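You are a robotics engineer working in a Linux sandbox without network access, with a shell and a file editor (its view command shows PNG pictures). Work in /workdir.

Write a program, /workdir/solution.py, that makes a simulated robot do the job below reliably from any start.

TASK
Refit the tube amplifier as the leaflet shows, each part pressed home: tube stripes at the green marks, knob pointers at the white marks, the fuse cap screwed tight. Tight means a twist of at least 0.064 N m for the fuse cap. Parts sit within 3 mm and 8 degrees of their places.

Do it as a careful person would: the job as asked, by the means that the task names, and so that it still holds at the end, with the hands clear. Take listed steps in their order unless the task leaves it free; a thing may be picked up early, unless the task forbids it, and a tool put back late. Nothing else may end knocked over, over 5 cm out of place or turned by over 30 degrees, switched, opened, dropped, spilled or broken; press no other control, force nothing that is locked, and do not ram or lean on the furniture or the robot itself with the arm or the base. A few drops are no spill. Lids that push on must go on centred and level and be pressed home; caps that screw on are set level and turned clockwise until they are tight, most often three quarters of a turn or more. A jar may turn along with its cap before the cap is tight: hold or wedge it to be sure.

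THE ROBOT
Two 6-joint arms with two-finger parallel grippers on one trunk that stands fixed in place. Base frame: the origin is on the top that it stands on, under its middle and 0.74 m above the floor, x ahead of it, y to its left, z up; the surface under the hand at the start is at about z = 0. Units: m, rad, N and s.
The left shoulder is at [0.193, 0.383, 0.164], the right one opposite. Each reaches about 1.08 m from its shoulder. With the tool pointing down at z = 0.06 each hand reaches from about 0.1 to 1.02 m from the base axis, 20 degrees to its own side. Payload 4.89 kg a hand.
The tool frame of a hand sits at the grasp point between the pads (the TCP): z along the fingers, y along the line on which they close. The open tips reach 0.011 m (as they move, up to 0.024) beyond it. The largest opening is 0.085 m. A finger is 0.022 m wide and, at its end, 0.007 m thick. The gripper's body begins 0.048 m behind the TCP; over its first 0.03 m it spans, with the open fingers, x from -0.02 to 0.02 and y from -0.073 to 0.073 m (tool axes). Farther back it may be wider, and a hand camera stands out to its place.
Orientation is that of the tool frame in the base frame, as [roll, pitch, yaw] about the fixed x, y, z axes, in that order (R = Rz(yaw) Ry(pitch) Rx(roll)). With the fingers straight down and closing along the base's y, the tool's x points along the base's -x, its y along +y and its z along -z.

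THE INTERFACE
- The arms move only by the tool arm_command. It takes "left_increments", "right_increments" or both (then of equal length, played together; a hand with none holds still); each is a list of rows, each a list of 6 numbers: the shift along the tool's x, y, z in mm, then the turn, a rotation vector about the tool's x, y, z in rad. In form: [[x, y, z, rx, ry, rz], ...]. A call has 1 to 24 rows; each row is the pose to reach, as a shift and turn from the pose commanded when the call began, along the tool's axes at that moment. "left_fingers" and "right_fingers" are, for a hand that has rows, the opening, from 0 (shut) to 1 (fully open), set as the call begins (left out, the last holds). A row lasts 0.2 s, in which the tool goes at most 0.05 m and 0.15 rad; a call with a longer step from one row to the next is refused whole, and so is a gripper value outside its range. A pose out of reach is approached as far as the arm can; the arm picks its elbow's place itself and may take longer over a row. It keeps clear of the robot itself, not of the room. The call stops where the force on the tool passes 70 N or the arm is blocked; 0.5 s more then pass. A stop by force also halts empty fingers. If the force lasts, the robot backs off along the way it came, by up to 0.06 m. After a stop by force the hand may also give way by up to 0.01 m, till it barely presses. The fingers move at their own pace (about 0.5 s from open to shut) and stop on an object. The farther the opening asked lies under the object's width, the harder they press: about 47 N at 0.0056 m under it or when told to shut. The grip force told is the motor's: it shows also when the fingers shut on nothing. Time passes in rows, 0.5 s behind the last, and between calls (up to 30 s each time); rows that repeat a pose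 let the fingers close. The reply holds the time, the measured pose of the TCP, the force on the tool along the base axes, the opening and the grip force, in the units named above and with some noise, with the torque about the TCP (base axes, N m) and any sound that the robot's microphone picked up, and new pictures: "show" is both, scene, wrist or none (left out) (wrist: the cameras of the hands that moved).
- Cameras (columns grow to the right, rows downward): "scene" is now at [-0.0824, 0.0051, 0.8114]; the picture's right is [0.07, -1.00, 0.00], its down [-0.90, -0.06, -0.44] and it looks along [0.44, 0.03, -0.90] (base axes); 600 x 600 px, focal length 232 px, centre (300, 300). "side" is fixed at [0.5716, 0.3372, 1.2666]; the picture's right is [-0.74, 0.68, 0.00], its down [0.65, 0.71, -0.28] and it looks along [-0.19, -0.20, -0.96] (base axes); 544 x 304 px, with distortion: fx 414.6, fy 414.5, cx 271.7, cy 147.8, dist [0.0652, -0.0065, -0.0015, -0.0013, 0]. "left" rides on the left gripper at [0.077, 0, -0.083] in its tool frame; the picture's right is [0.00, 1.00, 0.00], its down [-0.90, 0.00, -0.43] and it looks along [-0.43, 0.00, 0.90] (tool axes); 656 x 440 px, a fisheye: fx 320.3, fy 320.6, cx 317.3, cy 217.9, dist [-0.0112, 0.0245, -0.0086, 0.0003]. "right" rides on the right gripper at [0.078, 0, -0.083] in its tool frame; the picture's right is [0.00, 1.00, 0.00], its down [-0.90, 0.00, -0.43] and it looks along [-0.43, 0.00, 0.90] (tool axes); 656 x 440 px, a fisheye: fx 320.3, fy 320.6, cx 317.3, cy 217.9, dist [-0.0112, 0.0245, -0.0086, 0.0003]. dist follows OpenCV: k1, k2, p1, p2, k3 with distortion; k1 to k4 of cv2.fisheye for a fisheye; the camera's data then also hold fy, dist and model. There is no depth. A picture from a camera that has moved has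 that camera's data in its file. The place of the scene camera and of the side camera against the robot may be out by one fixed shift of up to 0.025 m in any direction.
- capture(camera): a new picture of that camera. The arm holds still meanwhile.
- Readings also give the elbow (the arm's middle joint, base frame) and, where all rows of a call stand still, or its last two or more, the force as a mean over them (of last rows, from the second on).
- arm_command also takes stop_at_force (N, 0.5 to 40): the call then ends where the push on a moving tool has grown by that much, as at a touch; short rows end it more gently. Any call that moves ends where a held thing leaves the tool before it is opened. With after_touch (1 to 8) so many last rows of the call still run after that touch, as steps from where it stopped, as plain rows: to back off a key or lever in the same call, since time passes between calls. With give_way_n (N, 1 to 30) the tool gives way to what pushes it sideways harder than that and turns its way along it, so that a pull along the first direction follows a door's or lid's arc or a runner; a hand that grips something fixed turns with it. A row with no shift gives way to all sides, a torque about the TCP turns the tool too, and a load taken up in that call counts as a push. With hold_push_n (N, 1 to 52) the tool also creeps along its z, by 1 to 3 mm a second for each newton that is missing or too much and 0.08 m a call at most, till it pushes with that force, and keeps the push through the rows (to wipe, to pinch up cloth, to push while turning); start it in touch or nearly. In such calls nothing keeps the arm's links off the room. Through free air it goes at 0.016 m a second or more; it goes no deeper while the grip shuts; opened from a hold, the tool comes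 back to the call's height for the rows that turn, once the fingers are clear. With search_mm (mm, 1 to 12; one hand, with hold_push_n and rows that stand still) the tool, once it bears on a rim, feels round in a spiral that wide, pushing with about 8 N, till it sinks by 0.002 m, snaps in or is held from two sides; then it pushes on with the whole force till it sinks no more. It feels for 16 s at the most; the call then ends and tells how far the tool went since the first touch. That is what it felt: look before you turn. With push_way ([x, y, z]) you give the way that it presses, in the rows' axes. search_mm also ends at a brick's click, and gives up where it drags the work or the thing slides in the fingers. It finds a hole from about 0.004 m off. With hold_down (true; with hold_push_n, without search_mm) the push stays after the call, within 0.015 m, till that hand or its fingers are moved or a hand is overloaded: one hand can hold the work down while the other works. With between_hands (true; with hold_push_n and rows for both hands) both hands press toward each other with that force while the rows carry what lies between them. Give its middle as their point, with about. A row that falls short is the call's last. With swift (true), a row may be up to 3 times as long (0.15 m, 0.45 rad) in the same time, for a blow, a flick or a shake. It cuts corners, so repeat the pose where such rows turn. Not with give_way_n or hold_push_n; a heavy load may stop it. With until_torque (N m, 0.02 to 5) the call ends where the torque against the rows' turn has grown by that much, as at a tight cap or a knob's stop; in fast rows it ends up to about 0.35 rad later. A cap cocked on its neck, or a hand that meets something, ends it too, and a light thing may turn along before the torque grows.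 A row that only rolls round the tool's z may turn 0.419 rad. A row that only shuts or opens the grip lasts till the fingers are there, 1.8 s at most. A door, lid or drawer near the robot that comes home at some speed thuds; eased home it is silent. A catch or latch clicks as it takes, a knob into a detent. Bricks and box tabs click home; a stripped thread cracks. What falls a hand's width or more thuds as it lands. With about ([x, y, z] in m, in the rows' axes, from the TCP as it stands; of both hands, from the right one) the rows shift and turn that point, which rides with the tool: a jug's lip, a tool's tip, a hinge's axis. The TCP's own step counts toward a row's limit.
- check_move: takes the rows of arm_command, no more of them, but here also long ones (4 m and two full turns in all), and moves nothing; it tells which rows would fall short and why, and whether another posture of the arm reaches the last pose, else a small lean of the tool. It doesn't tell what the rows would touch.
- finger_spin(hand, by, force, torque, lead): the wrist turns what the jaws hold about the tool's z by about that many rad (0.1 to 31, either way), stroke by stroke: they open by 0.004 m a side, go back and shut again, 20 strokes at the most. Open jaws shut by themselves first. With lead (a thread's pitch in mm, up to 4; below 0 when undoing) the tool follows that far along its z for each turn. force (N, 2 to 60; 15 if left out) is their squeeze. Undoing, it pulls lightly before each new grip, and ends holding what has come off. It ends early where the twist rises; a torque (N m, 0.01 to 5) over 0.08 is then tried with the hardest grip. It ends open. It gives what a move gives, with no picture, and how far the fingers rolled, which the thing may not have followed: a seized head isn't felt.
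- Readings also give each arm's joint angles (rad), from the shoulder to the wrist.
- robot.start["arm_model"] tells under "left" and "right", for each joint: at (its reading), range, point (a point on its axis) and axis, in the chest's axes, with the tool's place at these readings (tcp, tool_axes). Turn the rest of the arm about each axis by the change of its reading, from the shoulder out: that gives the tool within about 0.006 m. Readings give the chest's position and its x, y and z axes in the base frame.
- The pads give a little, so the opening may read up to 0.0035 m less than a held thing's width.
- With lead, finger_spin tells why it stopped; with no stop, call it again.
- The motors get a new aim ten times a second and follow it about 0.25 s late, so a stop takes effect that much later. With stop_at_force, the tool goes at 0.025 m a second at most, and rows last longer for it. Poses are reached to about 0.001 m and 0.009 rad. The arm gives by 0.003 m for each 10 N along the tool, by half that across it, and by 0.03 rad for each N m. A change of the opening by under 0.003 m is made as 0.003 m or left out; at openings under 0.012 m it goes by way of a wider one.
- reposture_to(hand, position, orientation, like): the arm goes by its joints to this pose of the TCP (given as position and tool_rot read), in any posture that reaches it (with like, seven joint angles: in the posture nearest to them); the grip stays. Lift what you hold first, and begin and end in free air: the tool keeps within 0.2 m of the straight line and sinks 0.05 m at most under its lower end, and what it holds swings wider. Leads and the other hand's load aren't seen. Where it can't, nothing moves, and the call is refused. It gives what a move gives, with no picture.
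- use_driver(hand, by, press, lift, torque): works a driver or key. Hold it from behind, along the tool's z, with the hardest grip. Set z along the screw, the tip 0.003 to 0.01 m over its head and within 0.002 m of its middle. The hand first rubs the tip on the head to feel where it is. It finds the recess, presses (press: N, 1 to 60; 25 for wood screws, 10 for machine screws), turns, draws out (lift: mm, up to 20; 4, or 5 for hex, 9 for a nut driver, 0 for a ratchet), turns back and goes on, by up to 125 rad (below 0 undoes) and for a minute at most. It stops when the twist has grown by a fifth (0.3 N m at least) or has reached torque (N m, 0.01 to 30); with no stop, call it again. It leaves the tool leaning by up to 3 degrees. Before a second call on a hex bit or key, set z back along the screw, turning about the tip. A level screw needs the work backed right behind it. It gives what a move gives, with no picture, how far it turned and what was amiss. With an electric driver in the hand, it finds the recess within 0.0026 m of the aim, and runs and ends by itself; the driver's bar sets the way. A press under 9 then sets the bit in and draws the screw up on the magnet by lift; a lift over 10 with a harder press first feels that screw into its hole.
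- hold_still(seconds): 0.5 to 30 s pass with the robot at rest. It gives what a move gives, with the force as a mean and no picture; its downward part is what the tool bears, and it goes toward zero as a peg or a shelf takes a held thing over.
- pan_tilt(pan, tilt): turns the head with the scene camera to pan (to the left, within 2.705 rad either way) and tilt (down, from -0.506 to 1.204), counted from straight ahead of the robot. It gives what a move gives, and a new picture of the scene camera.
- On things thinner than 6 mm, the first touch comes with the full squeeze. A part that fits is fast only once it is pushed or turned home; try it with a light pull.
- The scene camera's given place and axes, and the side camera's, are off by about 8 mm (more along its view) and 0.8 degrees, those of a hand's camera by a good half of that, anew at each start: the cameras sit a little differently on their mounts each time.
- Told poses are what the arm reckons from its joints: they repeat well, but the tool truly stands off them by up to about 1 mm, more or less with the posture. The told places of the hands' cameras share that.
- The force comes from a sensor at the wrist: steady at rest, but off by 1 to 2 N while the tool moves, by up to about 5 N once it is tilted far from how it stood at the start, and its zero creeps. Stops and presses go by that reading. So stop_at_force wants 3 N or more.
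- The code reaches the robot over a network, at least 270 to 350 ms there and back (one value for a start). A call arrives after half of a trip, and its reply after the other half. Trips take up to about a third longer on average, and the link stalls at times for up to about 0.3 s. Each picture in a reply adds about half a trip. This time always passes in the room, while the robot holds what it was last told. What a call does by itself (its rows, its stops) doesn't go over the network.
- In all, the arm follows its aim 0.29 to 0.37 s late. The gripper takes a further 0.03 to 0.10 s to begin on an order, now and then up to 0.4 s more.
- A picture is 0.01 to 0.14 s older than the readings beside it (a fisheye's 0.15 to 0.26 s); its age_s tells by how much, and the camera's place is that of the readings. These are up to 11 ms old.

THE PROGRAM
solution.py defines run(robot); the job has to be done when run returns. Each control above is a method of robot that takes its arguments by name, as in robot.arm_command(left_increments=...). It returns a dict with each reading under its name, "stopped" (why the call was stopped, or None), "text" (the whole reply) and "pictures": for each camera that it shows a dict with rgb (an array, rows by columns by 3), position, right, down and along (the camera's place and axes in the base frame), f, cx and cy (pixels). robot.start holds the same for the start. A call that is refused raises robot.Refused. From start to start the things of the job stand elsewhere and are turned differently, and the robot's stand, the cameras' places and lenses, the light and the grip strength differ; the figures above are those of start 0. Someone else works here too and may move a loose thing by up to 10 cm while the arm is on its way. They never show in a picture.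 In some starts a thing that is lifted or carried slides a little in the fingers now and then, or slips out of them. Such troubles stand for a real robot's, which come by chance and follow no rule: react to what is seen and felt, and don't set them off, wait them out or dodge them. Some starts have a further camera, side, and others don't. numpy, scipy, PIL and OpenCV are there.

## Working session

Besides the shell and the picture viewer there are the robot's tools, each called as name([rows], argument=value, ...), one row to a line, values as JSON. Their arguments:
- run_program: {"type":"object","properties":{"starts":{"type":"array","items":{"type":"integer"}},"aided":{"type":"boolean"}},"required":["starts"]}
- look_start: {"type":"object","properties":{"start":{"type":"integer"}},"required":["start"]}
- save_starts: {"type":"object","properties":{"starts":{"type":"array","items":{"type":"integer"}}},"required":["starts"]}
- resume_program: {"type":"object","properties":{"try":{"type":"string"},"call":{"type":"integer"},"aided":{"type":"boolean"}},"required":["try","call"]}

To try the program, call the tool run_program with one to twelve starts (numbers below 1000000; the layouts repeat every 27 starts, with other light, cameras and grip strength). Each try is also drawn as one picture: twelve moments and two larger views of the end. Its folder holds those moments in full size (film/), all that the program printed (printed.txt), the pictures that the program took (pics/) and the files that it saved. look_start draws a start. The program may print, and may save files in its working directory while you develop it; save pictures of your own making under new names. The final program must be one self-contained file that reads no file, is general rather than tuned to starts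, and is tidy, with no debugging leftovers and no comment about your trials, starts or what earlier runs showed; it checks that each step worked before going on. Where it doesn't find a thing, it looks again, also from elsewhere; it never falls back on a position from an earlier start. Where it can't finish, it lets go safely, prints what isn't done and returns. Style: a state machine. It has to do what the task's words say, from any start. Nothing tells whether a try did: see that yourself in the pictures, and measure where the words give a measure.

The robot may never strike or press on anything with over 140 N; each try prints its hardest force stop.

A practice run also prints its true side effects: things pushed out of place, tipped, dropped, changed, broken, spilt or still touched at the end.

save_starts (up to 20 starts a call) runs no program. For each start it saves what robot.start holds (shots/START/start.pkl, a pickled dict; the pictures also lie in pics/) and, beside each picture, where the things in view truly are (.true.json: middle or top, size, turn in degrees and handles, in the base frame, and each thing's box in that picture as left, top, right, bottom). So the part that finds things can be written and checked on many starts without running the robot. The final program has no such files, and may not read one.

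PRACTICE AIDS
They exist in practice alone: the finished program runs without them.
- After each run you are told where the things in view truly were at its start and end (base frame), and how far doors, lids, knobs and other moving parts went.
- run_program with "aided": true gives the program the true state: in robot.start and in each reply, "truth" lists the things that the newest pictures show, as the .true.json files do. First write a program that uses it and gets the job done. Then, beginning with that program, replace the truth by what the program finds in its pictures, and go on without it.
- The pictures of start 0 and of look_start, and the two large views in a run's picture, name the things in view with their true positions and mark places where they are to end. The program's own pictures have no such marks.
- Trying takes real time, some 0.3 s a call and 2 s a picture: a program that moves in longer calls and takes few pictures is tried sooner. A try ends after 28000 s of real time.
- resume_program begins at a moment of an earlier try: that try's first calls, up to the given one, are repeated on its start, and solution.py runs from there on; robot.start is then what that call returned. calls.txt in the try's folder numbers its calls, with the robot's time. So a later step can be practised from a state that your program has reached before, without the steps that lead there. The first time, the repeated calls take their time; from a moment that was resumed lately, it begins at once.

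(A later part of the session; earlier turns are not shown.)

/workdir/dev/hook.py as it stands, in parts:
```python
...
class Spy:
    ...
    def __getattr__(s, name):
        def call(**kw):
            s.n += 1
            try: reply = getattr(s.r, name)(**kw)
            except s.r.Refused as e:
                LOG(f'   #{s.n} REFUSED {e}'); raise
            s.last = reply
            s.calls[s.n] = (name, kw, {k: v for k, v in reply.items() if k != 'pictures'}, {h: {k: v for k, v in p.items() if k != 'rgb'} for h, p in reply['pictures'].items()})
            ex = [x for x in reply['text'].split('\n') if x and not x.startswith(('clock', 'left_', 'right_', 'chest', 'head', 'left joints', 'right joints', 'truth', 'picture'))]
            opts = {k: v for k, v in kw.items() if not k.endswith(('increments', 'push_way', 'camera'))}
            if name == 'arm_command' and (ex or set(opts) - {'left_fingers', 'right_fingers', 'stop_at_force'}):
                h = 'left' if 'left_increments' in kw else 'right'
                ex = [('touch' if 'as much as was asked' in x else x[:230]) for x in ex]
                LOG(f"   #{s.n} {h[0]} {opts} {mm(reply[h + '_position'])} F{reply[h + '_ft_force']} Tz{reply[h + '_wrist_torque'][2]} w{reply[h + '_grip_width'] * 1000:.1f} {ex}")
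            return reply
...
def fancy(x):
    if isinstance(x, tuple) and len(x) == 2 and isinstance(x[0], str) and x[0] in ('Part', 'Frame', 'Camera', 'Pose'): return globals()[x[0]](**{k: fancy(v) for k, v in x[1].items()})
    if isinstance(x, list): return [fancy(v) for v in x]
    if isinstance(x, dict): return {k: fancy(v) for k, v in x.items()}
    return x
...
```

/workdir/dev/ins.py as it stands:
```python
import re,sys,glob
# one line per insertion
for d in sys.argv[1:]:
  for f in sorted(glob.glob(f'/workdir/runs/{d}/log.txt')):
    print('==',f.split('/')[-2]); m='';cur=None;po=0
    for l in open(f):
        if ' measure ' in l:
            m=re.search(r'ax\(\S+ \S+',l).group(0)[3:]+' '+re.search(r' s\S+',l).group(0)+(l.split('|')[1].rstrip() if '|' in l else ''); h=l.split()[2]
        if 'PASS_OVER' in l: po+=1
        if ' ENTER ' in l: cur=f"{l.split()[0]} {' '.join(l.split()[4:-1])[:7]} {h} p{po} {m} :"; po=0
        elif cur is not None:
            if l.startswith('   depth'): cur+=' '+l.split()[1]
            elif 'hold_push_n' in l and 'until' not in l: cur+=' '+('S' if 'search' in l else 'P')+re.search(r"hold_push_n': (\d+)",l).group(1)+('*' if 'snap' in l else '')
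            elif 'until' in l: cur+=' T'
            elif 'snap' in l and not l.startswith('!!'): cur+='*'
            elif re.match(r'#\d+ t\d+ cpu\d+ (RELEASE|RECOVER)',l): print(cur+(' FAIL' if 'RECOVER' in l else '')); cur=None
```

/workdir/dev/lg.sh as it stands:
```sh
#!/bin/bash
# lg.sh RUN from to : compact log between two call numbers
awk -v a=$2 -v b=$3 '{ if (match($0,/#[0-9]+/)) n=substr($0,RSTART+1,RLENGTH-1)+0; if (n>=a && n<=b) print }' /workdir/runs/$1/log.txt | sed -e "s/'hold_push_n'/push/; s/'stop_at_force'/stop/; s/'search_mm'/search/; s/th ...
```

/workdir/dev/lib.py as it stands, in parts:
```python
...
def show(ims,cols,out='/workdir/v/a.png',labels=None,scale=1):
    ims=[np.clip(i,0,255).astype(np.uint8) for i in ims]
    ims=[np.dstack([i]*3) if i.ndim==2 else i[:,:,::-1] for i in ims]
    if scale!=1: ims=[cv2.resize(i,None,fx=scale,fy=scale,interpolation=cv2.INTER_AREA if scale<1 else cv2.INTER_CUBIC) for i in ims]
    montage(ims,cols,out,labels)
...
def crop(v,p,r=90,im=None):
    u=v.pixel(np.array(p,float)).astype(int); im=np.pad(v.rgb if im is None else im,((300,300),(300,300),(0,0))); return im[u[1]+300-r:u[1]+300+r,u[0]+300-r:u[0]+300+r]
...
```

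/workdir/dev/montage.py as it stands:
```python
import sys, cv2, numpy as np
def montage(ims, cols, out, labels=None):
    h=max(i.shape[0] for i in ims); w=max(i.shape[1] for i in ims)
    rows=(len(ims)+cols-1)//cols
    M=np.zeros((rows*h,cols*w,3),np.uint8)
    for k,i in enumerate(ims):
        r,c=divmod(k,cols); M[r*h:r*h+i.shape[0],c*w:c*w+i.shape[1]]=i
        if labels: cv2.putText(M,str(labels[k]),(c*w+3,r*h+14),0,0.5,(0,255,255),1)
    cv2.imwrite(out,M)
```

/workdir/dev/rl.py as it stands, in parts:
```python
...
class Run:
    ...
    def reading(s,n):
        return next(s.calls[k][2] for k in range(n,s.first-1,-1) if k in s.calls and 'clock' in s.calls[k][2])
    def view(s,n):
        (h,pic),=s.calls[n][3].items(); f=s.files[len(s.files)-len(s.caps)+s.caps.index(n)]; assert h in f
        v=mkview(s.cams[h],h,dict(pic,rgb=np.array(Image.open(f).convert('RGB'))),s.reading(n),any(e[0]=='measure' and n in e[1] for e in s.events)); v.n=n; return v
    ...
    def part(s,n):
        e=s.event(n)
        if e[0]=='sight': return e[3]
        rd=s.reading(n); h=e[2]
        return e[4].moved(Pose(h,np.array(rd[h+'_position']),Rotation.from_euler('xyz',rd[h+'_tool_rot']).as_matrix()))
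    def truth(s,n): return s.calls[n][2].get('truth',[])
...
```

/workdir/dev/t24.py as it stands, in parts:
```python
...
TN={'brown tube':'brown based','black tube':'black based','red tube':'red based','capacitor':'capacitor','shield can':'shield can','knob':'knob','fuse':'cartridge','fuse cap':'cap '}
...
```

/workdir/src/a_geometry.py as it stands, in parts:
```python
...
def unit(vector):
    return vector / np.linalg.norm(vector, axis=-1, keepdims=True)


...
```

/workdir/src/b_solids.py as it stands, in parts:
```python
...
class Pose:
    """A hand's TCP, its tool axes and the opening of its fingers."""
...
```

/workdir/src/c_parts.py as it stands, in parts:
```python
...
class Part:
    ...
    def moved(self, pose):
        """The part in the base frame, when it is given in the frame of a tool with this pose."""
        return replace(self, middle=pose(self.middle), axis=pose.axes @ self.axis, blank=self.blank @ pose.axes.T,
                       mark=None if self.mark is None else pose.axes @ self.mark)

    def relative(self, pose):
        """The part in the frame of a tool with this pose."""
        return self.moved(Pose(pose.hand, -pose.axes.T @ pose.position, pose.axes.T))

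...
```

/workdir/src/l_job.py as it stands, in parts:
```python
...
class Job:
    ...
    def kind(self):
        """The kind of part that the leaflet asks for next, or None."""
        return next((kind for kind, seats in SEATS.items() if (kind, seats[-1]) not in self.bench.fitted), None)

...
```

```bash
cd /workdir/dev; cat lib.py dry.py t9.py; ls ../runs
```

```text
import glob,pickle,json,os,sys,time
sys.path.insert(0,'/workdir/dev')
from montage import montage
for _f in sorted(glob.glob('/workdir/src/*.py')): exec(compile(open(_f).read(),_f,'exec'))
def truth(s):
    T={}
    for f in glob.glob(f'/workdir/shots/{s%27}/pics/*.true.json'):
        for t in json.load(open(f))['things']: T[(t['name'],tuple(t['centre']))]=t
    return list(T.values())
def show(ims,cols,out='/workdir/v/a.png',labels=None,scale=1):
    ims=[np.clip(i,0,255).astype(np.uint8) for i in ims]
    ims=[np.dstack([i]*3) if i.ndim==2 else i[:,:,::-1] for i in ims]
    if scale!=1: ims=[cv2.resize(i,None,fx=scale,fy=scale,interpolation=cv2.INTER_AREA if scale<1 else cv2.INTER_CUBIC) for i in ims]
    montage(ims,cols,out,labels)
def mkview(cam,hand,pic,rd,held=False):
    J={h:np.delete(rd[h+'_joint angles'],2) for h in HANDS}
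    def P(h):
        if h+'_tool_rot' in rd: return Pose(h,np.array(rd[h+'_position'],float),Rotation.from_euler('xyz',rd[h+'_tool_rot']).as_matrix(),rd[h+'_grip_width'])
        p=poses_at(h,J[h])[0]; return replace(p,position=np.array(rd.get(h+'_position',p.position),float))
    B=P(hand).bodies()[:11]; B=B[10:] if held else B+P(other(hand)).bodies()+[x.skin() for x in POST+link_solids('left',J['left'])+link_solids('right',J['right'])]
    v=View(cam,pic,P(hand).position,B); v.hand=hand; v.rd=rd; v.pose=P(hand); return v
def scan(s):
    """calibrated survey views of layout s -> views, amp frame"""
    if 1<=s<=4: raw=[(x[0],x[4],{x[0]+'_position':x[1],'left_joint angles':x[5],'right_joint angles':x[6]}) for x in pickle.load(open(f'/workdir/runs/007_start{s}/scan.pkl','rb'))]
    else: raw=[(x[1],x[2],x[3]) for x in pickle.load(open(f'/workdir/runs/01{2 if s<16 else 4}_start{s}/shots.pkl','rb'))]
    C=pickle.load(open(f'/workdir/dev/cache/cal{s}.pkl','rb')); cams={h:Camera(C[h][0]) for h in HANDS}
    V=[mkview(cams[h],h,pic,rd) for h,pic,rd in raw]
    for h in HANDS: cams[h].table_tint=table_tint([v for v in V if v.hand==h])
    return V,Frame(C['right'][1],C['right'][2]),cams
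def shots(run,s):
    S=pickle.load(open(glob.glob(f'/workdir/runs/{run}*/shots.pkl')[0],'rb')); out=[]; cams=scan(s)[2]
    for t,h,pic,rd,m in S:
        cams[h].mount=m; v=mkview(cams[h],h,pic,rd); v.tag=t; out.append(v)
    return out
def crop(v,p,r=90,im=None):
    u=v.pixel(np.array(p,float)).astype(int); im=np.pad(v.rgb if im is None else im,((300,300),(300,300),(0,0))); return im[u[1]+300-r:u[1]+300+r,u[0]+300-r:u[0]+300+r]
def overlay(v,part,r=90,k=2,gain=1.3):
    u0=v.pixel(part.middle).astype(int); im=cv2.resize(np.clip(crop(v,part.middle,r)*gain,0,255).astype(np.uint8),None,fx=k,fy=k,interpolation=cv2.INTER_CUBIC)
    A=frame_about(part.axis,v.place-part.middle); P=edges(part.shape,(v.place-part.middle)@A,False)[0]@A.T+part.middle
    for u,ok in zip(v.pixel(P),v.shows(P)):
        q=np.round((u-u0+r+0.5)*k-0.5).astype(int)
        if 0<=q.min() and q.max()<2*r*k: im[q[1]:q[1]+2,q[0]:q[0]+2]=(0,255,0) if ok else (255,0,255)
    return im
NAME={'brown based tube':'brown tube','black based tube':'black tube','red based tube':'red tube','blue capacitor':'capacitor','shield can':'shield can','pointer knob':'knob','cartridge fuse':'fuse'}
np.set_printoptions(suppress=True,linewidth=170)
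def bench(s):
    a,r,l,P,t,u=pickle.load(open(f'/workdir/dev/cache/bench{s}.pkl','rb')); b=Bench(Frame(**a)); b.rack,b.leaflet,b.top,b.bare=Frame(**r),Frame(**l),t,u; b.loose=[Part(**p) for p in P]; return b
def nearest(V,p):
    return min([v for v in V if v.shows(np.array([p],float))[0]],key=lambda v:np.linalg.norm(v.place-p))
from lib import *
import lib
from multiprocessing import Pool
class Fake:
    class Refused(Exception): pass
    def __init__(s,layout):
        st=pickle.load(open(f'/workdir/shots/{layout}/start.pkl','rb')) if os.path.exists(f'/workdir/shots/{layout}/start.pkl') else pickle.load(open('/workdir/shots/0/start.pkl','rb'))
        s.start={k:v for k,v in st.items() if k!='pictures'}; s.r=dict(s.start); s.t=0; s.n=0; s.turned=0; s.log=[]; s.worst={}
    def reply(s,text='',stopped=None): s.n+=1; s.t+=0.9; return dict(s.r,text=text,stopped=stopped,pictures={})
    def capture(s,camera): s.t+=1; return s.reply()
    def arm_command(s,**kw):
        h='left' if 'left_increments' in kw else 'right'; job=s.job; p0=job.arms.pose(h); rows=np.array(kw[h+'_increments']); prev=np.zeros(6); text=''; stopped=None
        assert 1<=len(rows)<=24
        if h+'_fingers' in kw:
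            w=kw[h+'_fingers']*0.085
            if w==0 and s.state!='NUDGE':
                part=job.arms.carried(other(h)) if job.arms.load[other(h)] else (job.part if s.state=='PICK' else standing('fuse cap',p0.position,0.07))
                w=grip_width(part.relative(p0))
            s.r[h+'_grip_width']=w
        obst=Obstacles(job.planner.solids(job.part if s.state in('PICK','NUDGE') else None)+job.arms.solids(other(h))[:12]); q0=p0.joints
        for r in rows:
            if np.linalg.norm(r[:3]-prev[:3])>50 or np.linalg.norm(rotvec(turn(prev[3:],1).T@turn(r[3:],1)))>0.15: s.log.append(f'LONG ROW in {s.state}')
            s.t+=max(0.2,np.linalg.norm(r[:3]-prev[:3])/25 if 'stop_at_force' in kw else 0); prev=r
            p=Pose(h,p0(r[:3]*MM),p0.axes@turn(r[3:],1),s.r[h+'_grip_width'])
            if p.joints is None: s.log.append(f'no ik {s.state} {p.position.round(3)}'); continue
            if q0 is not None and np.abs(p.joints-q0).max()>0.6: s.log.append(f'joint jump {s.state} {(p.joints-q0).round(2)}')
            q0=p.joints
            room=min(obst.room(p.points(12),0.02),obst.link_room(h,p.joints,0.02)[0]+LINK_MARGIN)
            if room<0.0005: s.log.append(f'TOUCH {s.state} {job.kind} {h} {room*1000:.0f} {p.position.round(3)}')
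            s.r[h+'_position'],s.r[h+'_tool_rot'],s.r[h+'_joint angles']=p.position,Rotation.from_matrix(p.axes).as_euler('xyz'),np.insert(p.joints,2,0)
        s.r[h+'_wrist_torque']=[0,0,0.0]
        if 'hold_push_n' in kw and s.state=='PRESS': text='heard: snap'
        if 'until_torque' in kw:
            s.turned+=np.ptp(job.angles)
            if s.turned>13: stopped='torque'; s.r[h+'_wrist_torque']=[0,0,0.3]; s.log.append(f'arc {np.degrees(job.angles[0]):.0f}..{np.degrees(job.angles[-1]):.0f}') if np.ptp(job.angles)<0.5 else 0
        return s.reply(text,stopped)
def one(layout):
    t0=time.process_time(); F=Fake(layout); job=F.job=Job(F); B=bench(layout); rnd=np.random.default_rng(layout); seq=[]
    for p in B.loose:
        if p.kind=='knob': p.mark=level(rnd.uniform(-3.14,3.14))
        if p.kind in TUBES and p.is_upright: p.mark=level(np.pi+rnd.uniform(-.78,.78))
    while B.missing('knob'): B.loose.append(standing('knob',(0.2,-0.1),0))
    job.arms.look=lambda h:F.capture(h); job.calibrate=lambda v:setattr(job.bench,'amplifier',B.amplifier); job.find_amplifier_again=lambda v:0
    job.bench.survey=lambda v:job.bench.__dict__.update({k:getattr(B,k) for k in('rack','leaflet','top','bare','loose')})
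    def sight(h): job.views=[0]; return True
    def measure(h,v):
        l=job.arms.load[h]
        if l.kind in TUBES and l.mark is None and rnd.random()<0.8: l.mark=frame_about(l.axis)@level(rnd.uniform(-3.14,3.14))
        return job.arms.carried(h)
    job.sight,job.measure=sight,measure; lib.locate=lambda v,a,*_:(a,5); lib.top_evidence=lambda *a:1.0; lib.print=lambda x:F.log.append(f'[{job.kind}] '+x)
    step=job.step
    def st(x): F.state=x.name; seq.append(x.name); return step(x)
    job.step=st; job.run()
    out=list(dict.fromkeys(x for x in F.log if 'refitted' not in x))
    print(layout,f'cpu{time.process_time()-t0:.0f} t{F.t:.0f} n{F.n}',{k:seq.count(k) for k in('PASS_OVER','NUDGE','SET_DOWN','RECOVER') if k in seq},out[:7],len(out) if len(out)>7 else '',flush=True)
if __name__=='__main__':
    L=[int(a) for a in sys.argv[1:]] or range(27)
    one(L[0]) if len(L)==1 else Pool(2).map(one,L,1)
from lib import *
from multiprocessing import Pool
def one(s):
    V,amp,_=scan(s); t=time.process_time(); b=Bench(amp); b.survey(V); T=truth(s); out=[]
    for o in T:
        k=NAME[o['name']]; c=np.array(o['centre']); m=min([p for p in b.loose if p.kind==k],key=lambda p:gap(p.middle,c),default=None)
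        e=np.linalg.norm(m.middle-c)*1000 if m else 999
        if e>3: out.append((k,o['centre'],round(float(e),1),m and round(m.score,2)))
    pickle.dump((b.amplifier.__dict__,b.rack.__dict__,b.leaflet.__dict__,[p.__dict__ for p in b.loose],b.top,b.bare),open(f'cache/bench{s}.pkl','wb'))
    M={k:b.missing(k) for k in SEATS if b.missing(k)}
    if M or out: print(s,round(time.process_time()-t,1),M,out,flush=True)
if __name__=='__main__':
    Pool(2).map(one,[int(a) for a in sys.argv[1:]] or range(27),1)
003_start3
004_start0
005_start0
006_start0
007_start1
007_start2
007_start3
007_start4
008_start0
009_start0
010_start0
011_start0
012_start0
012_start10
012_start11
012_start12
012_start13
012_start14
012_start15
012_start5
012_start6
012_start7
012_start8
012_start9
013_start12
014_start16
014_start17
014_start18
014_start19
014_start20
014_start21
014_start22
014_start23
014_start24
014_start25
014_start26
015_start0
016_start0
017_start0
018_start0
018_start1
018_start3
018_start5
018_start7
018_start9
```

```bash
cd /workdir/dev; for s in 0 1 3 5 7 9; do echo == $s; grep '!!' ../runs/018_start$s/log.txt | cut -c1-130 | uniq -c | head -14; done; python ins.py 018_start1 018_start5
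```

```text
== 0
     11 !! Setback: the capacitor did not snap home.
      2 !! Setback: the left hand touched something on its way.
      1 !! Not fitted: capacitor, black tube, black tube, black tube, black tube, red tube, red tube, red tube, shield can, shield can, sh
== 1
      1 !! Setback: the right arm fell short of [ 0.181 -0.291  0.12 ].
      1 !! Setback: the right arm fell short of [ 0.057 -0.265  0.157].
      1 !! The amplifier is refitted.
== 3
      9 !! Setback: the capacitor did not snap home.
      4 !! Setback: there is no place for the capacitor.
      1 !! Not fitted: capacitor, black tube, black tube, black tube, black tube, red tube, red tube, red tube, shield can, shield can, sh
== 5
      1 !! Setback: the left arm refused a move: row 1 steps farther than a row can; nothing moved.
      1 !! Setback: the left arm fell short of [0.253 0.544 0.092].
     16 !! Setback: the left hand touched something on its way.
      1 !! Not fitted: shield can, shield can, fuse, fuse cap, knob, knob, knob, knob.
== 7
      4 !! Setback: the capacitor did not snap home.
     14 !! Setback: the right hand touched something on its way.
      1 !! Not fitted: capacitor, black tube, black tube, black tube, black tube, red tube, red tube, red tube, shield can, shield can, sh
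== 9
      1 !! Setback: the capacitor did not go into its seat.
      5 !! Setback: the capacitor did not snap home.
      3 !! Setback: the capacitor did not go into its seat.
      2 !! Setback: the capacitor did not snap home.
      1 !! Setback: the capacitor did not go into its seat.
      1 !! Setback: the capacitor did not snap home.
      1 !! Not fitted: capacitor, capacitor, black tube, black tube, black tube, black tube, red tube, red tube, red tube, shield can, shi
== 018_start1
#64 brown t l p0 -28.6 -0.1  s0.43 err(3.0 0.6 -2.1) yaw-90.0 tilt2 : 14.2 P25* 15.8
#101 capacit l p1 -37.9 4.6  s0.68 err(-1.6 -0.8 2.1) yaw50.0 tilt7 : 1.5 P14 S14 P25* 8.3
#158 capacit r p1 -14.7 4.4  s0.55 err(0.2 0.3 1.4) yaw-59.0 tilt3 : 2.2 P14 P25 P38* 10.4
#259 black t l p7 14.8 3.7  s0.38 err(-0.3 0.0 3.4) yaw-90.0 tilt1 : 8.9 P25* 10.2
#325 black t l p4 -13.7 -22.8  s0.37 err(-0.0 0.5 3.0) yaw-87.0 tilt1 : 9.3 P25* 10.6
#345 black t l p0 -23.5 -24.2  s0.39 err(0.9 0.1 0.8) yaw-90.0 tilt1 : 1.5 P14 P25* 12.7
#367 black t l p0 -19.7 -12.3  s0.36 err(1.2 0.2 1.4) yaw-90.0 tilt1 : 11.6 P25* 13.0
#521 red tub r p13 20.1 -11.4  s0.48 err(0.6 0.7 3.2) yaw-89.0 tilt0 : 9.7 P25* 10.9
#607 red tub l p6 -25.4 -11.2  s0.48 err(1.3 -0.3 1.3) yaw-92.0 tilt2 : 11.0 P25* 12.1
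#627 red tub l p0 -14.2 7.8  s0.49 err(0.7 0.7 2.5) yaw-90.0 tilt1 : 10.0 P25* 11.3
#663 shield  l p1 59.5 4.3  s0.37 err(-2.0 0.4 1.3) yaw0.0 tilt3 : 12.0 P25 P38* 14.1
#707 shield  l p1 27.4 1.9  s0.37 err(-0.6 0.2 -1.1) yaw0.0 tilt1 : 14.1 P25 P38* 15.9
#748 shield  l p1 44.0 -7.5  s0.39 err(-1.9 -0.1 1.0) yaw0.0 tilt2 : 11.6 P25 P38* 13.7
#770 fuse l p0 121.5 -0.7  s0.54 err(1.5 1.5 -0.8) yaw-52.0 tilt8 : 2.1 S8 12.9
#794 fuse ca l p0 19.5 0.6  s0.55 : 8.0 T T T T T T T T T T T T T T T T T T T T T T T
#971 knob r p0 -39.7 7.2  s0.47 : 8.0 P25* 12.2
#1018 knob r p0 -20.1 2.1  s0.51 err(0.2 0.8 1.5) yaw-89.0 tilt0 : 2.5 P14 P25 P38* 13.5
#1043 knob l p0 -70.9 3.3  s0.55 err(-1.1 0.6 1.1) yaw-91.0 tilt0 : 2.5 P14 P25 P38 P52* 15.1
#1066 knob l p0 -57.0 6.3  s0.56 err(-0.8 0.3 1.5) yaw-91.0 tilt1 : -0.1 P14 P25 P38* 13.3
== 018_start5
#64 brown t l p0 -37.0 0.5  s0.41 err(2.1 0.3 -2.9) yaw-90.0 tilt2 : 14.6 P25* 16.2
#100 capacit l p1 -1.9 1.9  s0.65 err(-0.8 -0.9 1.2) yaw50.0 tilt2 : 1.5 P14 S14 P25 P38* 10.0
#139 capacit l p1 -19.1 0.6  s0.57 err(-0.1 0.7 0.1) yaw-49.0 tilt3 : 2.8 P14 P25 P38* 10.4
#199 black t r p3 25.5 46.3  s0.36 err(-0.2 0.2 1.8) yaw-93.0 tilt2 : 10.4 P25* 11.8
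#268 black t r p3 34.5 39.2  s0.38 err(-1.2 0.1 4.0) yaw-91.0 tilt1 : 8.9 P25* 10.5
#290 black t l p0 -14.2 -2.3  s0.35 err(0.2 0.8 1.1) yaw-90.0 tilt1 : 11.0 P25* 12.3
#311 black t l p0 -1.8 -0.4  s0.35 err(1.0 0.6 -0.3) yaw-91.0 tilt1 : 12.3 P25* 14.0
#403 red tub r p7 -11.9 19.9  s0.51 err(-0.2 0.8 2.3) yaw-91.0 tilt1 : 10.6 P25* 12.1
#426 red tub l p0 0.7 6.3  s0.48 err(-0.1 0.7 3.0) yaw-90.0 tilt0 : 10.1 P25* 11.5
#449 red tub r p0 -15.4 -5.9  s0.44 err(-0.2 -0.1 2.0) yaw-89.0 tilt1 : 10.6 P25* 11.6
#496 shield  l p1 47.8 -4.6  s0.28 err(0.1 0.5 -1.9) yaw1.0 tilt3 : 14.7 P25 P38* 16.3
#535 shield  l p1 25.4 2.0  s0.33 err(-1.2 0.6 3.3) yaw-112.0 tilt178 : -59.7 FAIL
#544 shield  l p0 40.1 3.4  s0.34 err(-1.0 0.2 3.7) yaw-113.0 tilt178 : -60.3 FAIL
#553 shield  l p0 45.0 2.1  s0.33 err(-1.9 0.5 4.0) yaw-113.0 tilt177 : -61.1 FAIL
#562 shield  l p0 46.7 3.2  s0.33 err(-2.2 0.1 4.3) yaw-113.0 tilt178 : -61.0 FAIL
#571 shield  l p0 62.5 -1.9  s0.33 err(-2.7 -0.0 4.5) yaw-113.0 tilt177 : -61.3 FAIL
#580 shield  l p0 62.3 0.4  s0.32 err(-2.1 0.7 4.7) yaw-113.0 tilt177 : -62.0 FAIL
#589 shield  l p0 66.9 -1.2  s0.33 err(-2.3 0.4 5.1) yaw-113.0 tilt177 : -61.7 FAIL
#598 shield  l p0 48.8 3.4  s0.34 err(-2.8 0.1 4.1) yaw-113.0 tilt177 : -61.4 FAIL
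#607 shield  l p0 65.5 -1.9  s0.33 err(-2.3 -0.2 4.6) yaw-113.0 tilt177 : -61.5 FAIL
#616 shield  l p0 77.5 -2.5  s0.33 err(-2.5 0.1 4.8) yaw-113.0 tilt176 : -62.2 FAIL
#625 shield  l p0 70.4 -1.5  s0.34 err(-2.2 1.0 4.6) yaw-114.0 tilt177 : -61.3 FAIL
#634 shield  l p0 84.0 -0.0  s0.34 err(-1.9 0.1 5.3) yaw-114.0 tilt176 : -61.9 FAIL
#643 shield  l p0 76.2 -1.4  s0.33 err(-2.3 0.4 4.3) yaw-114.0 tilt176 : -61.7 FAIL
#652 shield  l p0 97.1 1.0  s0.34 err(-2.6 -0.2 5.5) yaw-114.0 tilt177 : -62.5 FAIL
#661 shield  l p0 86.9 1.2  s0.34 err(-2.4 0.3 4.7) yaw-114.0 tilt177 : -61.6 FAIL
#670 shield  l p0 80.2 -0.6  s0.35 err(-1.5 0.5 4.5) yaw-114.0 tilt177 : -61.2 FAIL
```

```bash
cd /workdir/dev; ./lg.sh 018_start7 130 215 150 | head -90
```

```text
 #131 sight r True d(0.1 -0.1 -0.2) s0.69 ax124.8 markNone | err(-0.1 0.3 -0.4) yaw-55.0 tilt90
 ends 0.57
#131 t302 PICK capacitor 1
 #134 sight r True d(0.0 0.1 0.1) s0.67 ax124.9 markNone | err(-0.1 0.4 -0.3) yaw-55.0 tilt90
#137 t317 ASSESS capacitor 1
 #138 measure r foot(15.0 -0.1 11.6) d(-1.0 -0.1 0.6) ax(-999.5 -0.0 31.6) s0.55  | err(-0.1 1.3 -1.6) yaw35.0 tilt90
#138 t317 PASS_OVER capacitor 1
 #143 measure r foot(15.5 -0.2 10.3) d(0.5 -0.2 -1.2) ax(-999.9 -0.0 16.4) s0.55  | err(0.6 -0.3 0.8) yaw-89.0 tilt43
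 ends 0.00
#148 t339 ASSESS capacitor 1
 #149 measure l foot(-0.3 0.1 63.4) d(-0.4 0.1 1.1) ax(16.9 0.6 -999.9) s0.53  | err(0.2 -0.2 0.6) yaw-89.0 tilt43
#149 t339 ALIGN capacitor 1
 locate n10 d(0.3 0.3 0.0) a-0.04
 locate n5 d(-0.4 0.5 0.0) a0.04
 #155 measure l foot(1.3 0.2 61.6) d(1.5 0.1 -1.8) ax(13.3 0.4 -999.9) s0.65  | err(-0.8 -0.7 1.3) yaw50.0 tilt2
#155 t357 ENTER capacitor 1
 #157 l {stop: 5} (429.4 109.6 125.3) F[-1.0, 0.0, -0.4] Tz-0.02 w28.7 ['touch']
 depth 3.4
#157 t362 PRESS capacitor 1
 #158 l {push: 14} (429.5 109.5 123.3) F[-4.7, 2.7, 14.2] Tz-0.02 w28.7 []
 #159 l {push: 25} (429.5 109.6 119.5) F[-6.1, -0.4, 19.5] Tz-0.02 w28.7 ['heard: snap']
 depth 9.2
#159 t365 RELEASE capacitor 1
#162 t370 CHOOSE capacitor 2
#162 t370 INSPECT capacitor 2 (412.0 -197.5 14.4)
 #165 sight r True d(-0.5 0.8 0.1) s0.62 ax37.7 markNone | err(-0.6 0.3 -0.5) yaw38.0 tilt90
 ends -0.58
#165 t378 PICK capacitor 2
 #169 sight r True d(-0.3 -0.3 -0.1) s0.65 ax-142.4 markNone | err(-0.9 -0.0 -0.6) yaw38.0 tilt90
#172 t397 ASSESS capacitor 2
 #173 measure r foot(14.2 0.2 12.3) d(-0.9 0.2 0.7) ax(-999.9 0.0 13.0) s0.68  | err(-1.2 -0.6 -1.5) yaw-54.0 tilt90
#173 t397 PASS_OVER capacitor 2
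 #178 measure r foot(13.5 0.7 12.6) d(-0.7 0.5 0.3) ax(-999.0 0.0 45.7) s0.52  | err(-0.1 3.4 -0.2) yaw-90.0 tilt44
 ends 0.00
#183 t424 ASSESS capacitor 2
 #184 measure l foot(-1.5 0.2 62.1) d(-1.6 0.2 0.5) ax(29.2 2.2 -999.6) s0.49  | err(0.7 2.5 -0.4) yaw-90.0 tilt44
#184 t424 ALIGN capacitor 2
 locate n10 d(0.4 -0.5 0.0) a0.00
 locate n5 d(0.0 -0.8 0.0) a-0.07
 #190 measure l foot(-0.8 -0.1 62.0) d(0.7 -0.3 -0.1) ax(-8.7 1.9 -1000.0) s0.58  | err(-1.0 1.0 2.6) yaw-50.0 tilt5
#190 t442 ENTER capacitor 2
 #192 l {stop: 5} (427.2 -7.8 128.4) F[-0.9, 0.5, 0.4] Tz-0.02 w28.7 ['touch']
 depth 0.7
#192 t447 PRESS capacitor 2
 #193 l {push: 14} (427.4 -7.8 125.7) F[-3.1, 2.3, 10.6] Tz0.0 w28.7 []
 #194 l {push: 14, search: 3} (428.7 -7.2 124.8) F[-0.4, 0.4, 1.6] Tz-0.02 w28.7 ['went: [0.0014, 0.0006, -0.0007]', 'stopped in row 3 (left hand): it
 #195 l {push: 25} (428.8 -7.3 124.7) F[-6.0, 4.1, 23.9] Tz-0.02 w28.7 []
 #196 l {push: 38} (429.5 -7.9 123.8) F[-7.9, 3.3, 36.0] Tz-0.04 w28.7 []
 #197 l {push: 52} (430.2 -9.0 116.8) F[-6.5, 1.3, 40.9] Tz-0.02 w28.7 []
!! Setback: the capacitor did not snap home.
 depth 12.2
#197 t460 RECOVER capacitor 2
#198 t462 ASSESS capacitor 2
 #199 measure l foot(-1.6 -0.2 60.5) d(-0.8 -0.1 -1.5) ax(76.0 0.4 -997.1) s0.53  | err(-1.0 0.4 -4.3) yaw-50.0 tilt5
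#199 t462 ALIGN capacitor 2
 locate n10 d(-0.1 0.6 0.0) a-0.01
 locate n5 d(0.3 -0.5 0.0) a-0.08
 #205 measure l foot(-1.7 -0.1 60.4) d(-0.2 0.1 -0.1) ax(144.1 -2.1 -989.6) s0.54  | err(-2.3 2.5 -3.6) yaw-50.0 tilt10
#205 t476 ENTER capacitor 2
 #207 l {stop: 5} (432.1 -15.4 120.6) F[-0.1, -1.5, 0.5] Tz-0.04 w28.7 ['touch']
 depth 6.6
#207 t481 PRESS capacitor 2
 #208 l {push: 25} (432.9 -15.4 119.6) F[-5.0, 1.3, 23.1] Tz0.01 w28.7 []
 #209 l {push: 38} (433.1 -15.4 117.3) F[-7.3, 3.4, 34.9] Tz0.01 w28.7 []
 #210 l {push: 52} (433.1 -16.4 111.5) F[-6.3, 1.0, 42.1] Tz-0.01 w28.7 []
!! Setback: the capacitor did not snap home.
 depth 15.6
#210 t486 RECOVER capacitor 2
#211 t488 ASSESS capacitor 2
 #212 measure l foot(-4.1 -0.3 59.6) d(-2.3 -0.2 -0.8) ax(254.8 1.7 -967.0) s0.54  | err(-2.3 3.3 -9.9) yaw-59.0 tilt12
#212 t488 ALIGN capacitor 2
 locate n10 d(-0.4 0.6 0.0) a-0.00
 locate n6 d(0.1 -0.8 0.0) a-0.04
```

```bash
cd /workdir/dev; ./lg.sh 018_start1 66 165 150
```

```text
#66 t160 PRESS brown tube 0
 #67 l {push: 25} (422.6 49.8 141.3) F[1.4, 4.3, 20.7] Tz0.0 w43.2 ['heard: snap']
 depth 15.8
#67 t162 RELEASE brown tube 0
#70 t167 CHOOSE capacitor 1
#70 t167 INSPECT capacitor 1 (448.5 -204.5 14.8)
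 #74 sight r True d(-0.2 0.5 0.8) s0.60 ax23.5 markNone | err(0.3 0.0 0.6) yaw-156.0 tilt90
 ends -0.26
 #77 sight r True d(-0.0 -0.2 -0.7) s0.57 ax23.5 markNone | err(0.3 -0.2 -0.1) yaw-156.0 tilt90
 ends 0.58
#77 t186 PICK capacitor 1
 #80 sight r True d(0.4 0.2 0.3) s0.64 ax23.5 markNone | err(0.7 0.1 0.2) yaw-156.0 tilt90
#83 t202 ASSESS capacitor 1
 #84 measure r foot(15.9 0.3 10.8) d(-0.4 0.3 -0.6) ax(-998.8 0.0 48.1) s0.58  | err(1.3 0.3 0.2) yaw111.0 tilt90
#84 t202 PASS_OVER capacitor 1
 #89 measure r foot(14.7 0.8 11.9) d(-1.2 0.4 1.0) ax(-997.5 0.1 70.8) s0.57  | err(-0.7 2.8 0.9) yaw-90.0 tilt41
 ends 0.00
#94 t225 ASSESS capacitor 1
 #95 measure l foot(-1.2 0.5 64.5) d(-0.8 0.5 2.0) ax(31.8 -0.4 -999.5) s0.55  | err(0.9 1.6 -0.9) yaw-90.0 tilt41
#95 t225 ALIGN capacitor 1
 locate n10 d(0.1 -0.2 0.0) a0.02
 locate n5 d(-0.1 0.4 0.0) a0.07
 #101 measure l foot(0.9 0.8 62.9) d(2.1 0.3 -1.6) ax(-37.9 4.6 -999.3) s0.68  | err(-1.6 -0.8 2.1) yaw50.0 tilt7
#101 t243 ENTER capacitor 1
 #103 l {stop: 5} (426.8 109.1 128.5) F[0.4, -0.8, 0.2] Tz0.02 w28.8 ['touch']
 depth 1.5
#103 t251 PRESS capacitor 1
 #104 l {push: 14} (426.6 109.1 126.0) F[-1.1, 1.5, 12.3] Tz0.02 w28.8 []
 #105 l {push: 14, search: 3} (425.2 109.2 124.6) F[0.5, 0.3, 0.5] Tz0.03 w28.8 ['went: [-0.0017, -0.0001, -0.0016]', 'stopped in row 3 (left hand): i
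 #106 l {push: 25} (425.3 109.0 121.6) F[-3.2, 1.9, 17.7] Tz0.02 w28.8 ['heard: snap']
 depth 8.3
#106 t262 RELEASE capacitor 1
#109 t266 CHOOSE capacitor 2
#109 t266 INSPECT capacitor 2 (129.7 -303.3 14.6)
 #112 sight r True d(2.3 0.1 0.2) s0.73 ax-6.7 markNone | err(0.1 -0.2 -0.2) yaw173.0 tilt90
 ends 0.28
 #113 r {'right_fingers': 1.0} (31.8 -273.9 185.6) F[0.3, -0.6, 0.3] Tz0.0 w85.3 ["right hand out of reach, approached as far as the arm can: row 5 (r
!! Setback: the right arm fell short of [ 0.181 -0.291  0.12 ].
#113 t284 RECOVER capacitor 2
#113 t284 CHOOSE capacitor 2
#113 t284 INSPECT capacitor 2 (132.1 -303.2 14.8)
 #114 r {'right_fingers': 1.0} (31.8 -274.0 185.5) F[0.3, -0.8, 0.2] Tz0.01 w85.3 ["right hand out of reach, approached as far as the arm can: row 1 (
!! Setback: the right arm fell short of [ 0.057 -0.265  0.157].
#114 t292 RECOVER capacitor 2
#114 t292 CHOOSE capacitor 2
#114 t292 INSPECT capacitor 2 (132.1 -303.2 14.8)
 #116 sight r True d(-0.2 0.3 0.8) s0.74 ax-6.8 markNone | err(-0.2 0.1 0.6) yaw173.0 tilt90
 ends 0.27
 #121 sight l True d(-0.1 -0.5 -0.8) s0.65 ax-6.9 markNone | err(-0.2 -0.4 -0.3) yaw173.0 tilt90
 ends 0.58
#121 t319 PICK capacitor 2
 #123 sight l True d(-0.2 0.0 -0.0) s0.68 ax-6.7 markNone | err(-0.5 -0.4 -0.3) yaw173.0 tilt90
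#126 t334 ASSESS capacitor 2
 #127 measure l foot(-46.4 0.4 28.1) d(-1.5 0.4 0.8) ax(969.8 0.5 -243.9) s0.64  | err(-1.1 0.0 -0.9) yaw-141.0 tilt90
#127 t334 SET_DOWN capacitor 2
 #129 l {stop: 5} (130.8 140.4 30.5) F[0.7, 0.7, 0.7] Tz0.04 w28.8 ['touch']
#131 t346 CHOOSE capacitor 2
#131 t346 INSPECT capacitor 2 (109.0 140.0 14.3)
 #134 sight l True d(2.3 2.6 0.4) s0.75 ax-0.5 markNone | err(1.3 -0.4 -0.3) yaw90.0 tilt90
 ends 0.44
#134 t353 PICK capacitor 2
 #136 sight l True d(-0.4 0.2 0.5) s0.72 ax-0.3 markNone | err(0.9 -0.2 0.3) yaw90.0 tilt90
#139 t363 ASSESS capacitor 2
 #140 measure l foot(15.4 0.3 12.8) d(-0.9 0.3 1.7) ax(-999.9 0.0 10.7) s0.68  | err(1.4 0.8 -0.7) yaw90.0 tilt90
#140 t363 PASS_OVER capacitor 2
 #146 measure l foot(15.3 0.2 13.1) d(-0.1 -0.1 0.3) ax(-999.9 0.0 13.9) s0.64  | err(0.7 -2.4 0.7) yaw78.0 tilt43
 ends 0.00
#151 t391 ASSESS capacitor 2
 #152 measure r foot(-1.5 0.1 64.2) d(-1.7 0.1 1.8) ax(18.3 -1.1 -999.8) s0.59  | err(-0.2 -0.1 -0.1) yaw78.0 tilt43
#152 t391 ALIGN capacitor 2
 locate n10 d(0.2 -0.7 0.0) a-0.04
 locate n5 d(0.2 -0.5 0.0) a-0.10
 #158 measure r foot(-0.3 -0.4 63.6) d(1.2 -0.4 -0.6) ax(-14.7 4.4 -999.9) s0.55  | err(0.2 0.3 1.4) yaw-59.0 tilt3
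#158 t409 ENTER capacitor 2
 #160 r {stop: 5} (427.8 -7.9 128.5) F[0.2, 0.0, 0.5] Tz0.01 w28.4 ['touch']
 depth 2.2
#160 t414 PRESS capacitor 2
 #161 r {push: 14} (427.8 -7.9 126.0) F[-1.9, -1.9, 11.1] Tz0.01 w28.4 []
 #162 r {push: 25} (428.1 -7.7 124.6) F[-4.2, -3.6, 23.0] Tz0.01 w28.4 []
 #163 r {push: 38} (427.8 -7.1 120.3) F[-7.7, -5.4, 31.1] Tz0.01 w28.4 ['heard: snap']
 depth 10.4
#163 t419 RELEASE capacitor 2
```

```bash
cd /workdir/dev; cat > t27.py <<'E'
from rl import *
from t24 import TN
# kinematic-only chain of loads, scored against the truth
def P(R,n,h):
    rd=R.reading(n); return Pose(h,np.array(rd[h+'_position']),Rotation.from_euler('xyz',rd[h+'_tool_rot']).as_matrix(),rd[h+'_grip_width'])
def flat(l): return replace(l,middle=l.middle*(1,0,1),axis=unit(l.axis*(1,0,1)))
def chain(run):
    R=Run(run); grips=[n for n,c in sorted(R.calls.items()) if c[0]=='arm_command' and 0.0 in (c[1].get('left_fingers'),c[1].get('right_fingers'))]
    state=lambda n:[x for x in R.snaps if x[0]<n][-1][1]
    ev=sorted([(n,'g',None) for n in grips]+[(e[1][-1],e[0],[fancy(x) for x in e]) for e in R.events],key=lambda x:x[0]); load=None; out=[]
    for n,k,e in ev:
        if k=='sight': part=e[3]
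        elif k=='g':
            h='left' if 'left_fingers' in R.calls[n][1] else 'right'
            if state(n)=='PICK': load=flat(part.relative(P(R,n,h))); hand=h; hops=0; ok=True
            elif state(n)=='PASS_OVER': load=flat(load.moved(P(R,n,hand)).relative(P(R,n,h))); hand=h; hops+=1
        else:
            if state(n)=='ASSESS' and [x for x in R.snaps if x[0]<n][-2][1]=='RECOVER': ok=False
            if ok: out.append((R,n,e,state(n),hand,hops,load,P(R,n,hand)))
    return out
if __name__=='__main__':
  for run in sys.argv[1].split(','):
    for R,n,e,st,hand,hops,load,pose in chain(run):
        p=load.moved(pose); T=[t for t in R.truth(n) if TN[p.kind] in t['name']+' ' and np.linalg.norm(t['centre']-p.middle)<0.012]
        if T and hops<2 and st=='ALIGN': t=T[0]; print(run[-1],n,p.kind[:8],hand[0],hops,((p.middle-t['centre'])@pose.axes*1000).round(1),'tilt',round(np.degrees(np.arccos(p.axis[2])),1),t['tilt'],'lean',(p.axis@pose.axes*57.3)[:2].round(1))
E
export OMP_NUM_THREADS=1 OPENBLAS_NUM_THREADS=1; python t27.py 018_start0,018_start1,018_start3,018_start5,018_start7,018_start9
```

```text
0 160 capacito r 1 [-0.3 -0.2  0.2] tilt 1.0 2 lean [-1. -0.]
0 201 capacito r 1 [ 1.1  0.5 -0.4] tilt 4.4 176 lean [-1.7 -0. ]
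1 64 brown tu l 0 [-1.3  0.3  0.1] tilt 2.0 2 lean [ 0.2 -0. ]
1 101 capacito l 1 [-0.6 -0.2 -0.6] tilt 4.6 7 lean [-3.1 -0. ]
1 158 capacito r 1 [-1.2  0.6 -1.5] tilt 1.4 3 lean [-0.4 -0. ]
1 345 black tu l 0 [-1.6 -0.8  0.3] tilt 1.3 1 lean [ 0. -0.]
1 367 black tu l 0 [-2.4  0.  -0.3] tilt 1.0 1 lean [-0.  0.]
1 627 red tube l 0 [-2.2 -0.   0.1] tilt 1.5 1 lean [-0.2 -0. ]
1 663 shield c l 1 [-0.4 -0.2 -0.5] tilt 3.0 3 lean [ 2.2 -0. ]
1 707 shield c l 1 [-0.9 -0.1  0.4] tilt 2.6 1 lean [ 3.2 -0. ]
1 748 shield c l 1 [-0.7 -0.5  1. ] tilt 1.8 2 lean [1.1 0. ]
1 770 fuse l 0 [ 0.3 -0.9 -0.2] tilt 8.1 8 lean [-0. -0.]
1 1018 knob r 0 [-1.1  0.2 -0.2] tilt 0.4 0 lean [ 0.1 -0. ]
1 1043 knob l 0 [-0.7  0.2  0.7] tilt 0.3 0 lean [ 0. -0.]
1 1066 knob l 0 [-0.7 -0.2 -0.1] tilt 1.0 1 lean [ 0.1 -0. ]
3 64 brown tu l 0 [-2.1 -0.   0.3] tilt 2.4 2 lean [0.2 0. ]
3 99 capacito l 1 [-0.3  0.2 -0.1] tilt 4.1 5 lean [-2.6 -0. ]
3 138 capacito l 1 [-0.   0.3 -0.1] tilt 3.4 5 lean [-1.8 -0. ]
5 64 brown tu l 0 [-1.1  0.2  0.5] tilt 2.1 2 lean [0. 0.]
5 100 capacito l 1 [-0.3 -0.4  0.2] tilt 1.1 2 lean [-1.4  0. ]
5 139 capacito l 1 [-0.3  0.5  0.9] tilt 2.3 3 lean [-2.4 -0. ]
5 290 black tu l 0 [-1.9  0.1  0.5] tilt 1.5 1 lean [-0.1  0. ]
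5 311 black tu l 0 [-1.9  0.4  0.4] tilt 1.0 1 lean [0.4 0. ]
5 426 red tube l 0 [-1.3  0.3 -0.4] tilt 0.4 0 lean [ 0. -0.]
5 449 red tube r 0 [-1.9 -0.5  0.3] tilt 1.0 1 lean [-0.4  0. ]
5 496 shield c l 1 [-0.5  0.6  1.8] tilt 2.9 3 lean [3.1 0. ]
5 535 shield c l 1 [-0.3  0.3 -2.7] tilt 1.1 178 lean [0.2 0. ]
7 155 capacito l 1 [ 0.2 -0.   0. ] tilt 1.1 2 lean [-0.1 -0. ]
7 190 capacito l 1 [ 0.  -0.1 -1.2] tilt 4.9 5 lean [-3.3 -0. ]
9 193 capacito l 1 [-0.3 -0.2 -8.3] tilt 6.6 173 lean [-8.6 -0. ]
```

```bash
cd /workdir/dev; ./lg.sh 018_start9 150 193 130 | grep -v locate; ./lg.sh 018_start0 166 201 130 | grep -v locate; ./lg.sh 018_start5 502 535 130 | grep -v locate
```

```text
 #155 measure r foot(0.1 -1.1 84.9) d(-0.2 -0.1 0.6) ax(-17.3 12.5 -999.8) s0.45 mark[ 0.96  0.26 -0.01] world-179.8 | err(1.2 0.5
#155 t347 ENTER brown tube 0
 #157 r {stop: 5} (421.5 49.9 144.0) F[0.1, -0.3, 2.4] Tz-0.01 w42.2 ['touch']
 depth 12.0
#157 t352 PRESS brown tube 0
 #158 r {push: 25} (422.1 49.8 142.4) F[-1.3, -1.9, 21.9] Tz0.12 w42.2 ['heard: snap']
 depth 13.6
#158 t354 RELEASE brown tube 0
#161 t358 CHOOSE capacitor 1
#161 t358 INSPECT capacitor 1 (478.5 -270.8 14.7)
 #164 sight r True d(0.1 0.1 0.6) s0.59 ax56.9 markNone | err(0.6 0.3 0.2) yaw-123.0 tilt90
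 ends -0.07
 #167 sight r True d(-9.8 -14.4 -0.9) s0.55 ax56.9 markNone | err(-9.2 -14.1 -0.7) yaw-123.0 tilt90
 ends -0.50
#167 t372 PICK capacitor 1
 #169 sight r True d(5.2 7.1 0.0) s0.58 ax-123.3 markNone | err(-4.0 -7.0 -0.6) yaw-123.0 tilt90
#169 t375 PICK capacitor 1
 #171 sight r True d(-0.3 -0.3 -0.0) s0.54 ax-123.5 markNone | err(-4.3 -7.3 -0.7) yaw-123.0 tilt90
#174 t385 ASSESS capacitor 1
 #175 measure r foot(13.0 0.1 9.6) d(-3.3 0.1 -2.3) ax(-992.7 -0.3 120.7) s0.38  | err(-6.0 -9.8 -2.0) yaw157.0 tilt90
#175 t385 PASS_OVER capacitor 1
 #181 measure r foot(10.3 0.5 8.1) d(-2.7 0.4 -1.5) ax(-988.1 -0.4 153.8) s0.53  | err(-0.2 10.0 10.9) yaw-90.0 tilt141
 ends 0.00
#186 t413 ASSESS capacitor 1
 #187 measure l foot(3.0 -0.1 64.8) d(2.4 -0.1 2.6) ax(-35.0 0.5 -999.4) s0.43  | err(-0.7 9.0 7.9) yaw-90.0 tilt141
#187 t413 ALIGN capacitor 1
 #193 measure l foot(7.1 0.0 68.2) d(4.1 0.1 3.4) ax(-109.7 1.2 -994.0) s0.53  | err(-1.9 -2.5 7.8) yaw50.0 tilt173
#193 t431 ENTER capacitor 1
#168 t386 CHOOSE capacitor 2
#168 t386 INSPECT capacitor 2 (551.3 -151.8 14.3)
 #171 sight r True d(2.0 0.4 0.4) s0.69 ax9.8 markNone | err(1.3 0.6 -0.2) yaw-81.0 tilt90
 ends 0.27
 #176 sight l True d(-9.3 -3.1 -0.4) s0.65 ax9.9 markNone | err(-8.0 -2.5 -0.6) yaw-81.0 tilt90
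 ends -0.29
#176 t409 PICK capacitor 2
 #179 sight l True d(7.1 1.3 -0.1) s0.76 ax-170.2 markNone | err(-0.9 -1.2 -0.7) yaw-81.0 tilt90
#179 t413 PICK capacitor 2
 #181 sight l True d(0.0 0.0 -0.0) s0.74 ax-170.3 markNone | err(-0.9 -1.2 -0.7) yaw-81.0 tilt90
#184 t422 ASSESS capacitor 2
 #185 measure l foot(9.6 0.3 19.0) d(-5.8 0.3 0.4) ax(-947.5 -0.3 -319.9) s0.60  | err(-6.2 -1.7 -0.2) yaw-81.0 tilt90
#185 t422 PASS_OVER capacitor 2
 #189 measure l foot(8.4 0.2 17.2) d(-1.1 -0.1 -1.9) ax(-972.9 -0.5 -231.3) s0.54  | err(0.2 -7.5 4.1) yaw20.0 tilt131
 ends 0.00
#194 t443 ASSESS capacitor 2
 #195 measure r foot(-2.3 0.5 67.2) d(-1.7 0.5 4.9) ax(45.6 -1.3 -999.0) s0.58  | err(-0.4 -3.3 0.9) yaw20.0 tilt131
#195 t443 ALIGN capacitor 2
 #201 measure r foot(-1.7 0.4 67.7) d(0.6 -0.0 0.5) ax(33.2 -3.7 -999.4) s0.64  | err(-0.6 2.0 2.2) yaw-111.0 tilt176
#201 t461 ENTER capacitor 2
#504 t1253 CHOOSE shield can 11
#504 t1253 INSPECT shield can 11 (458.2 -486.5 19.0)
 #508 sight r True d(3.4 -5.2 0.3) s0.45 ax37.8 markNone | err(2.5 2.3 -0.7) yaw128.0 tilt90
 ends 0.06
 #511 sight r True d(-2.7 -2.2 -0.3) s0.32 ax37.7 markNone | err(-0.2 0.1 -1.0) yaw128.0 tilt90
 ends -0.05
#511 t1271 PICK shield can 11
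 #515 sight r True d(2.0 2.3 0.3) s0.38 ax37.7 markNone | err(1.8 2.4 -0.7) yaw128.0 tilt90
#518 t1288 ASSESS shield can 11
 #519 measure r foot(24.6 0.3 4.9) d(-2.9 0.3 -1.9) ax(-999.8 0.0 17.4) s0.29  | err(3.8 4.2 0.6) yaw128.0 tilt90
#519 t1288 PASS_OVER shield can 11
 #523 measure r foot(28.8 0.4 6.3) d(4.1 0.1 1.4) ax(-1000.0 -0.0 -3.4) s0.35  | err(-0.4 1.2 1.6) yaw163.0 tilt136
 ends 0.00
#528 t1310 ASSESS shield can 11
 #529 measure l foot(0.5 0.2 76.7) d(0.5 0.2 -0.8) ax(21.0 1.4 -999.8) s0.27  | err(1.1 2.7 1.1) yaw163.0 tilt137
#529 t1310 ALIGN shield can 11
 #535 measure l foot(1.3 0.2 75.8) d(0.8 0.1 -0.9) ax(25.4 2.0 -999.7) s0.33  | err(-1.2 0.6 3.3) yaw-112.0 tilt178
#535 t1325 ENTER shield can 11
```

```bash
cd /workdir/dev; cat > tmp.py <<'E'
from rl import *
ims=[];L=[]
for run,ns in (('018_start9',(164,167,169,181)),('018_start0',(171,176,179,189)),('018_start5',(508,511,523,535)),('018_start1',(663,658,652,101))):
    R=Run(run)
    for n in ns:
        n=min(R.caps,key=lambda c:abs(c-n)); v=R.view(n)
        try: p=R.part(n)
        except Exception: continue
        ims.append(cv2.resize(np.clip(crop(v,p.middle,80)*1.3,0,255).astype(np.uint8),None,fx=2,fy=2,interpolation=cv2.INTER_CUBIC)); L.append(f'{run[-1]} {n}')
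show(ims,4,labels=L)
E
python tmp.py
```

```text
(no output)
```

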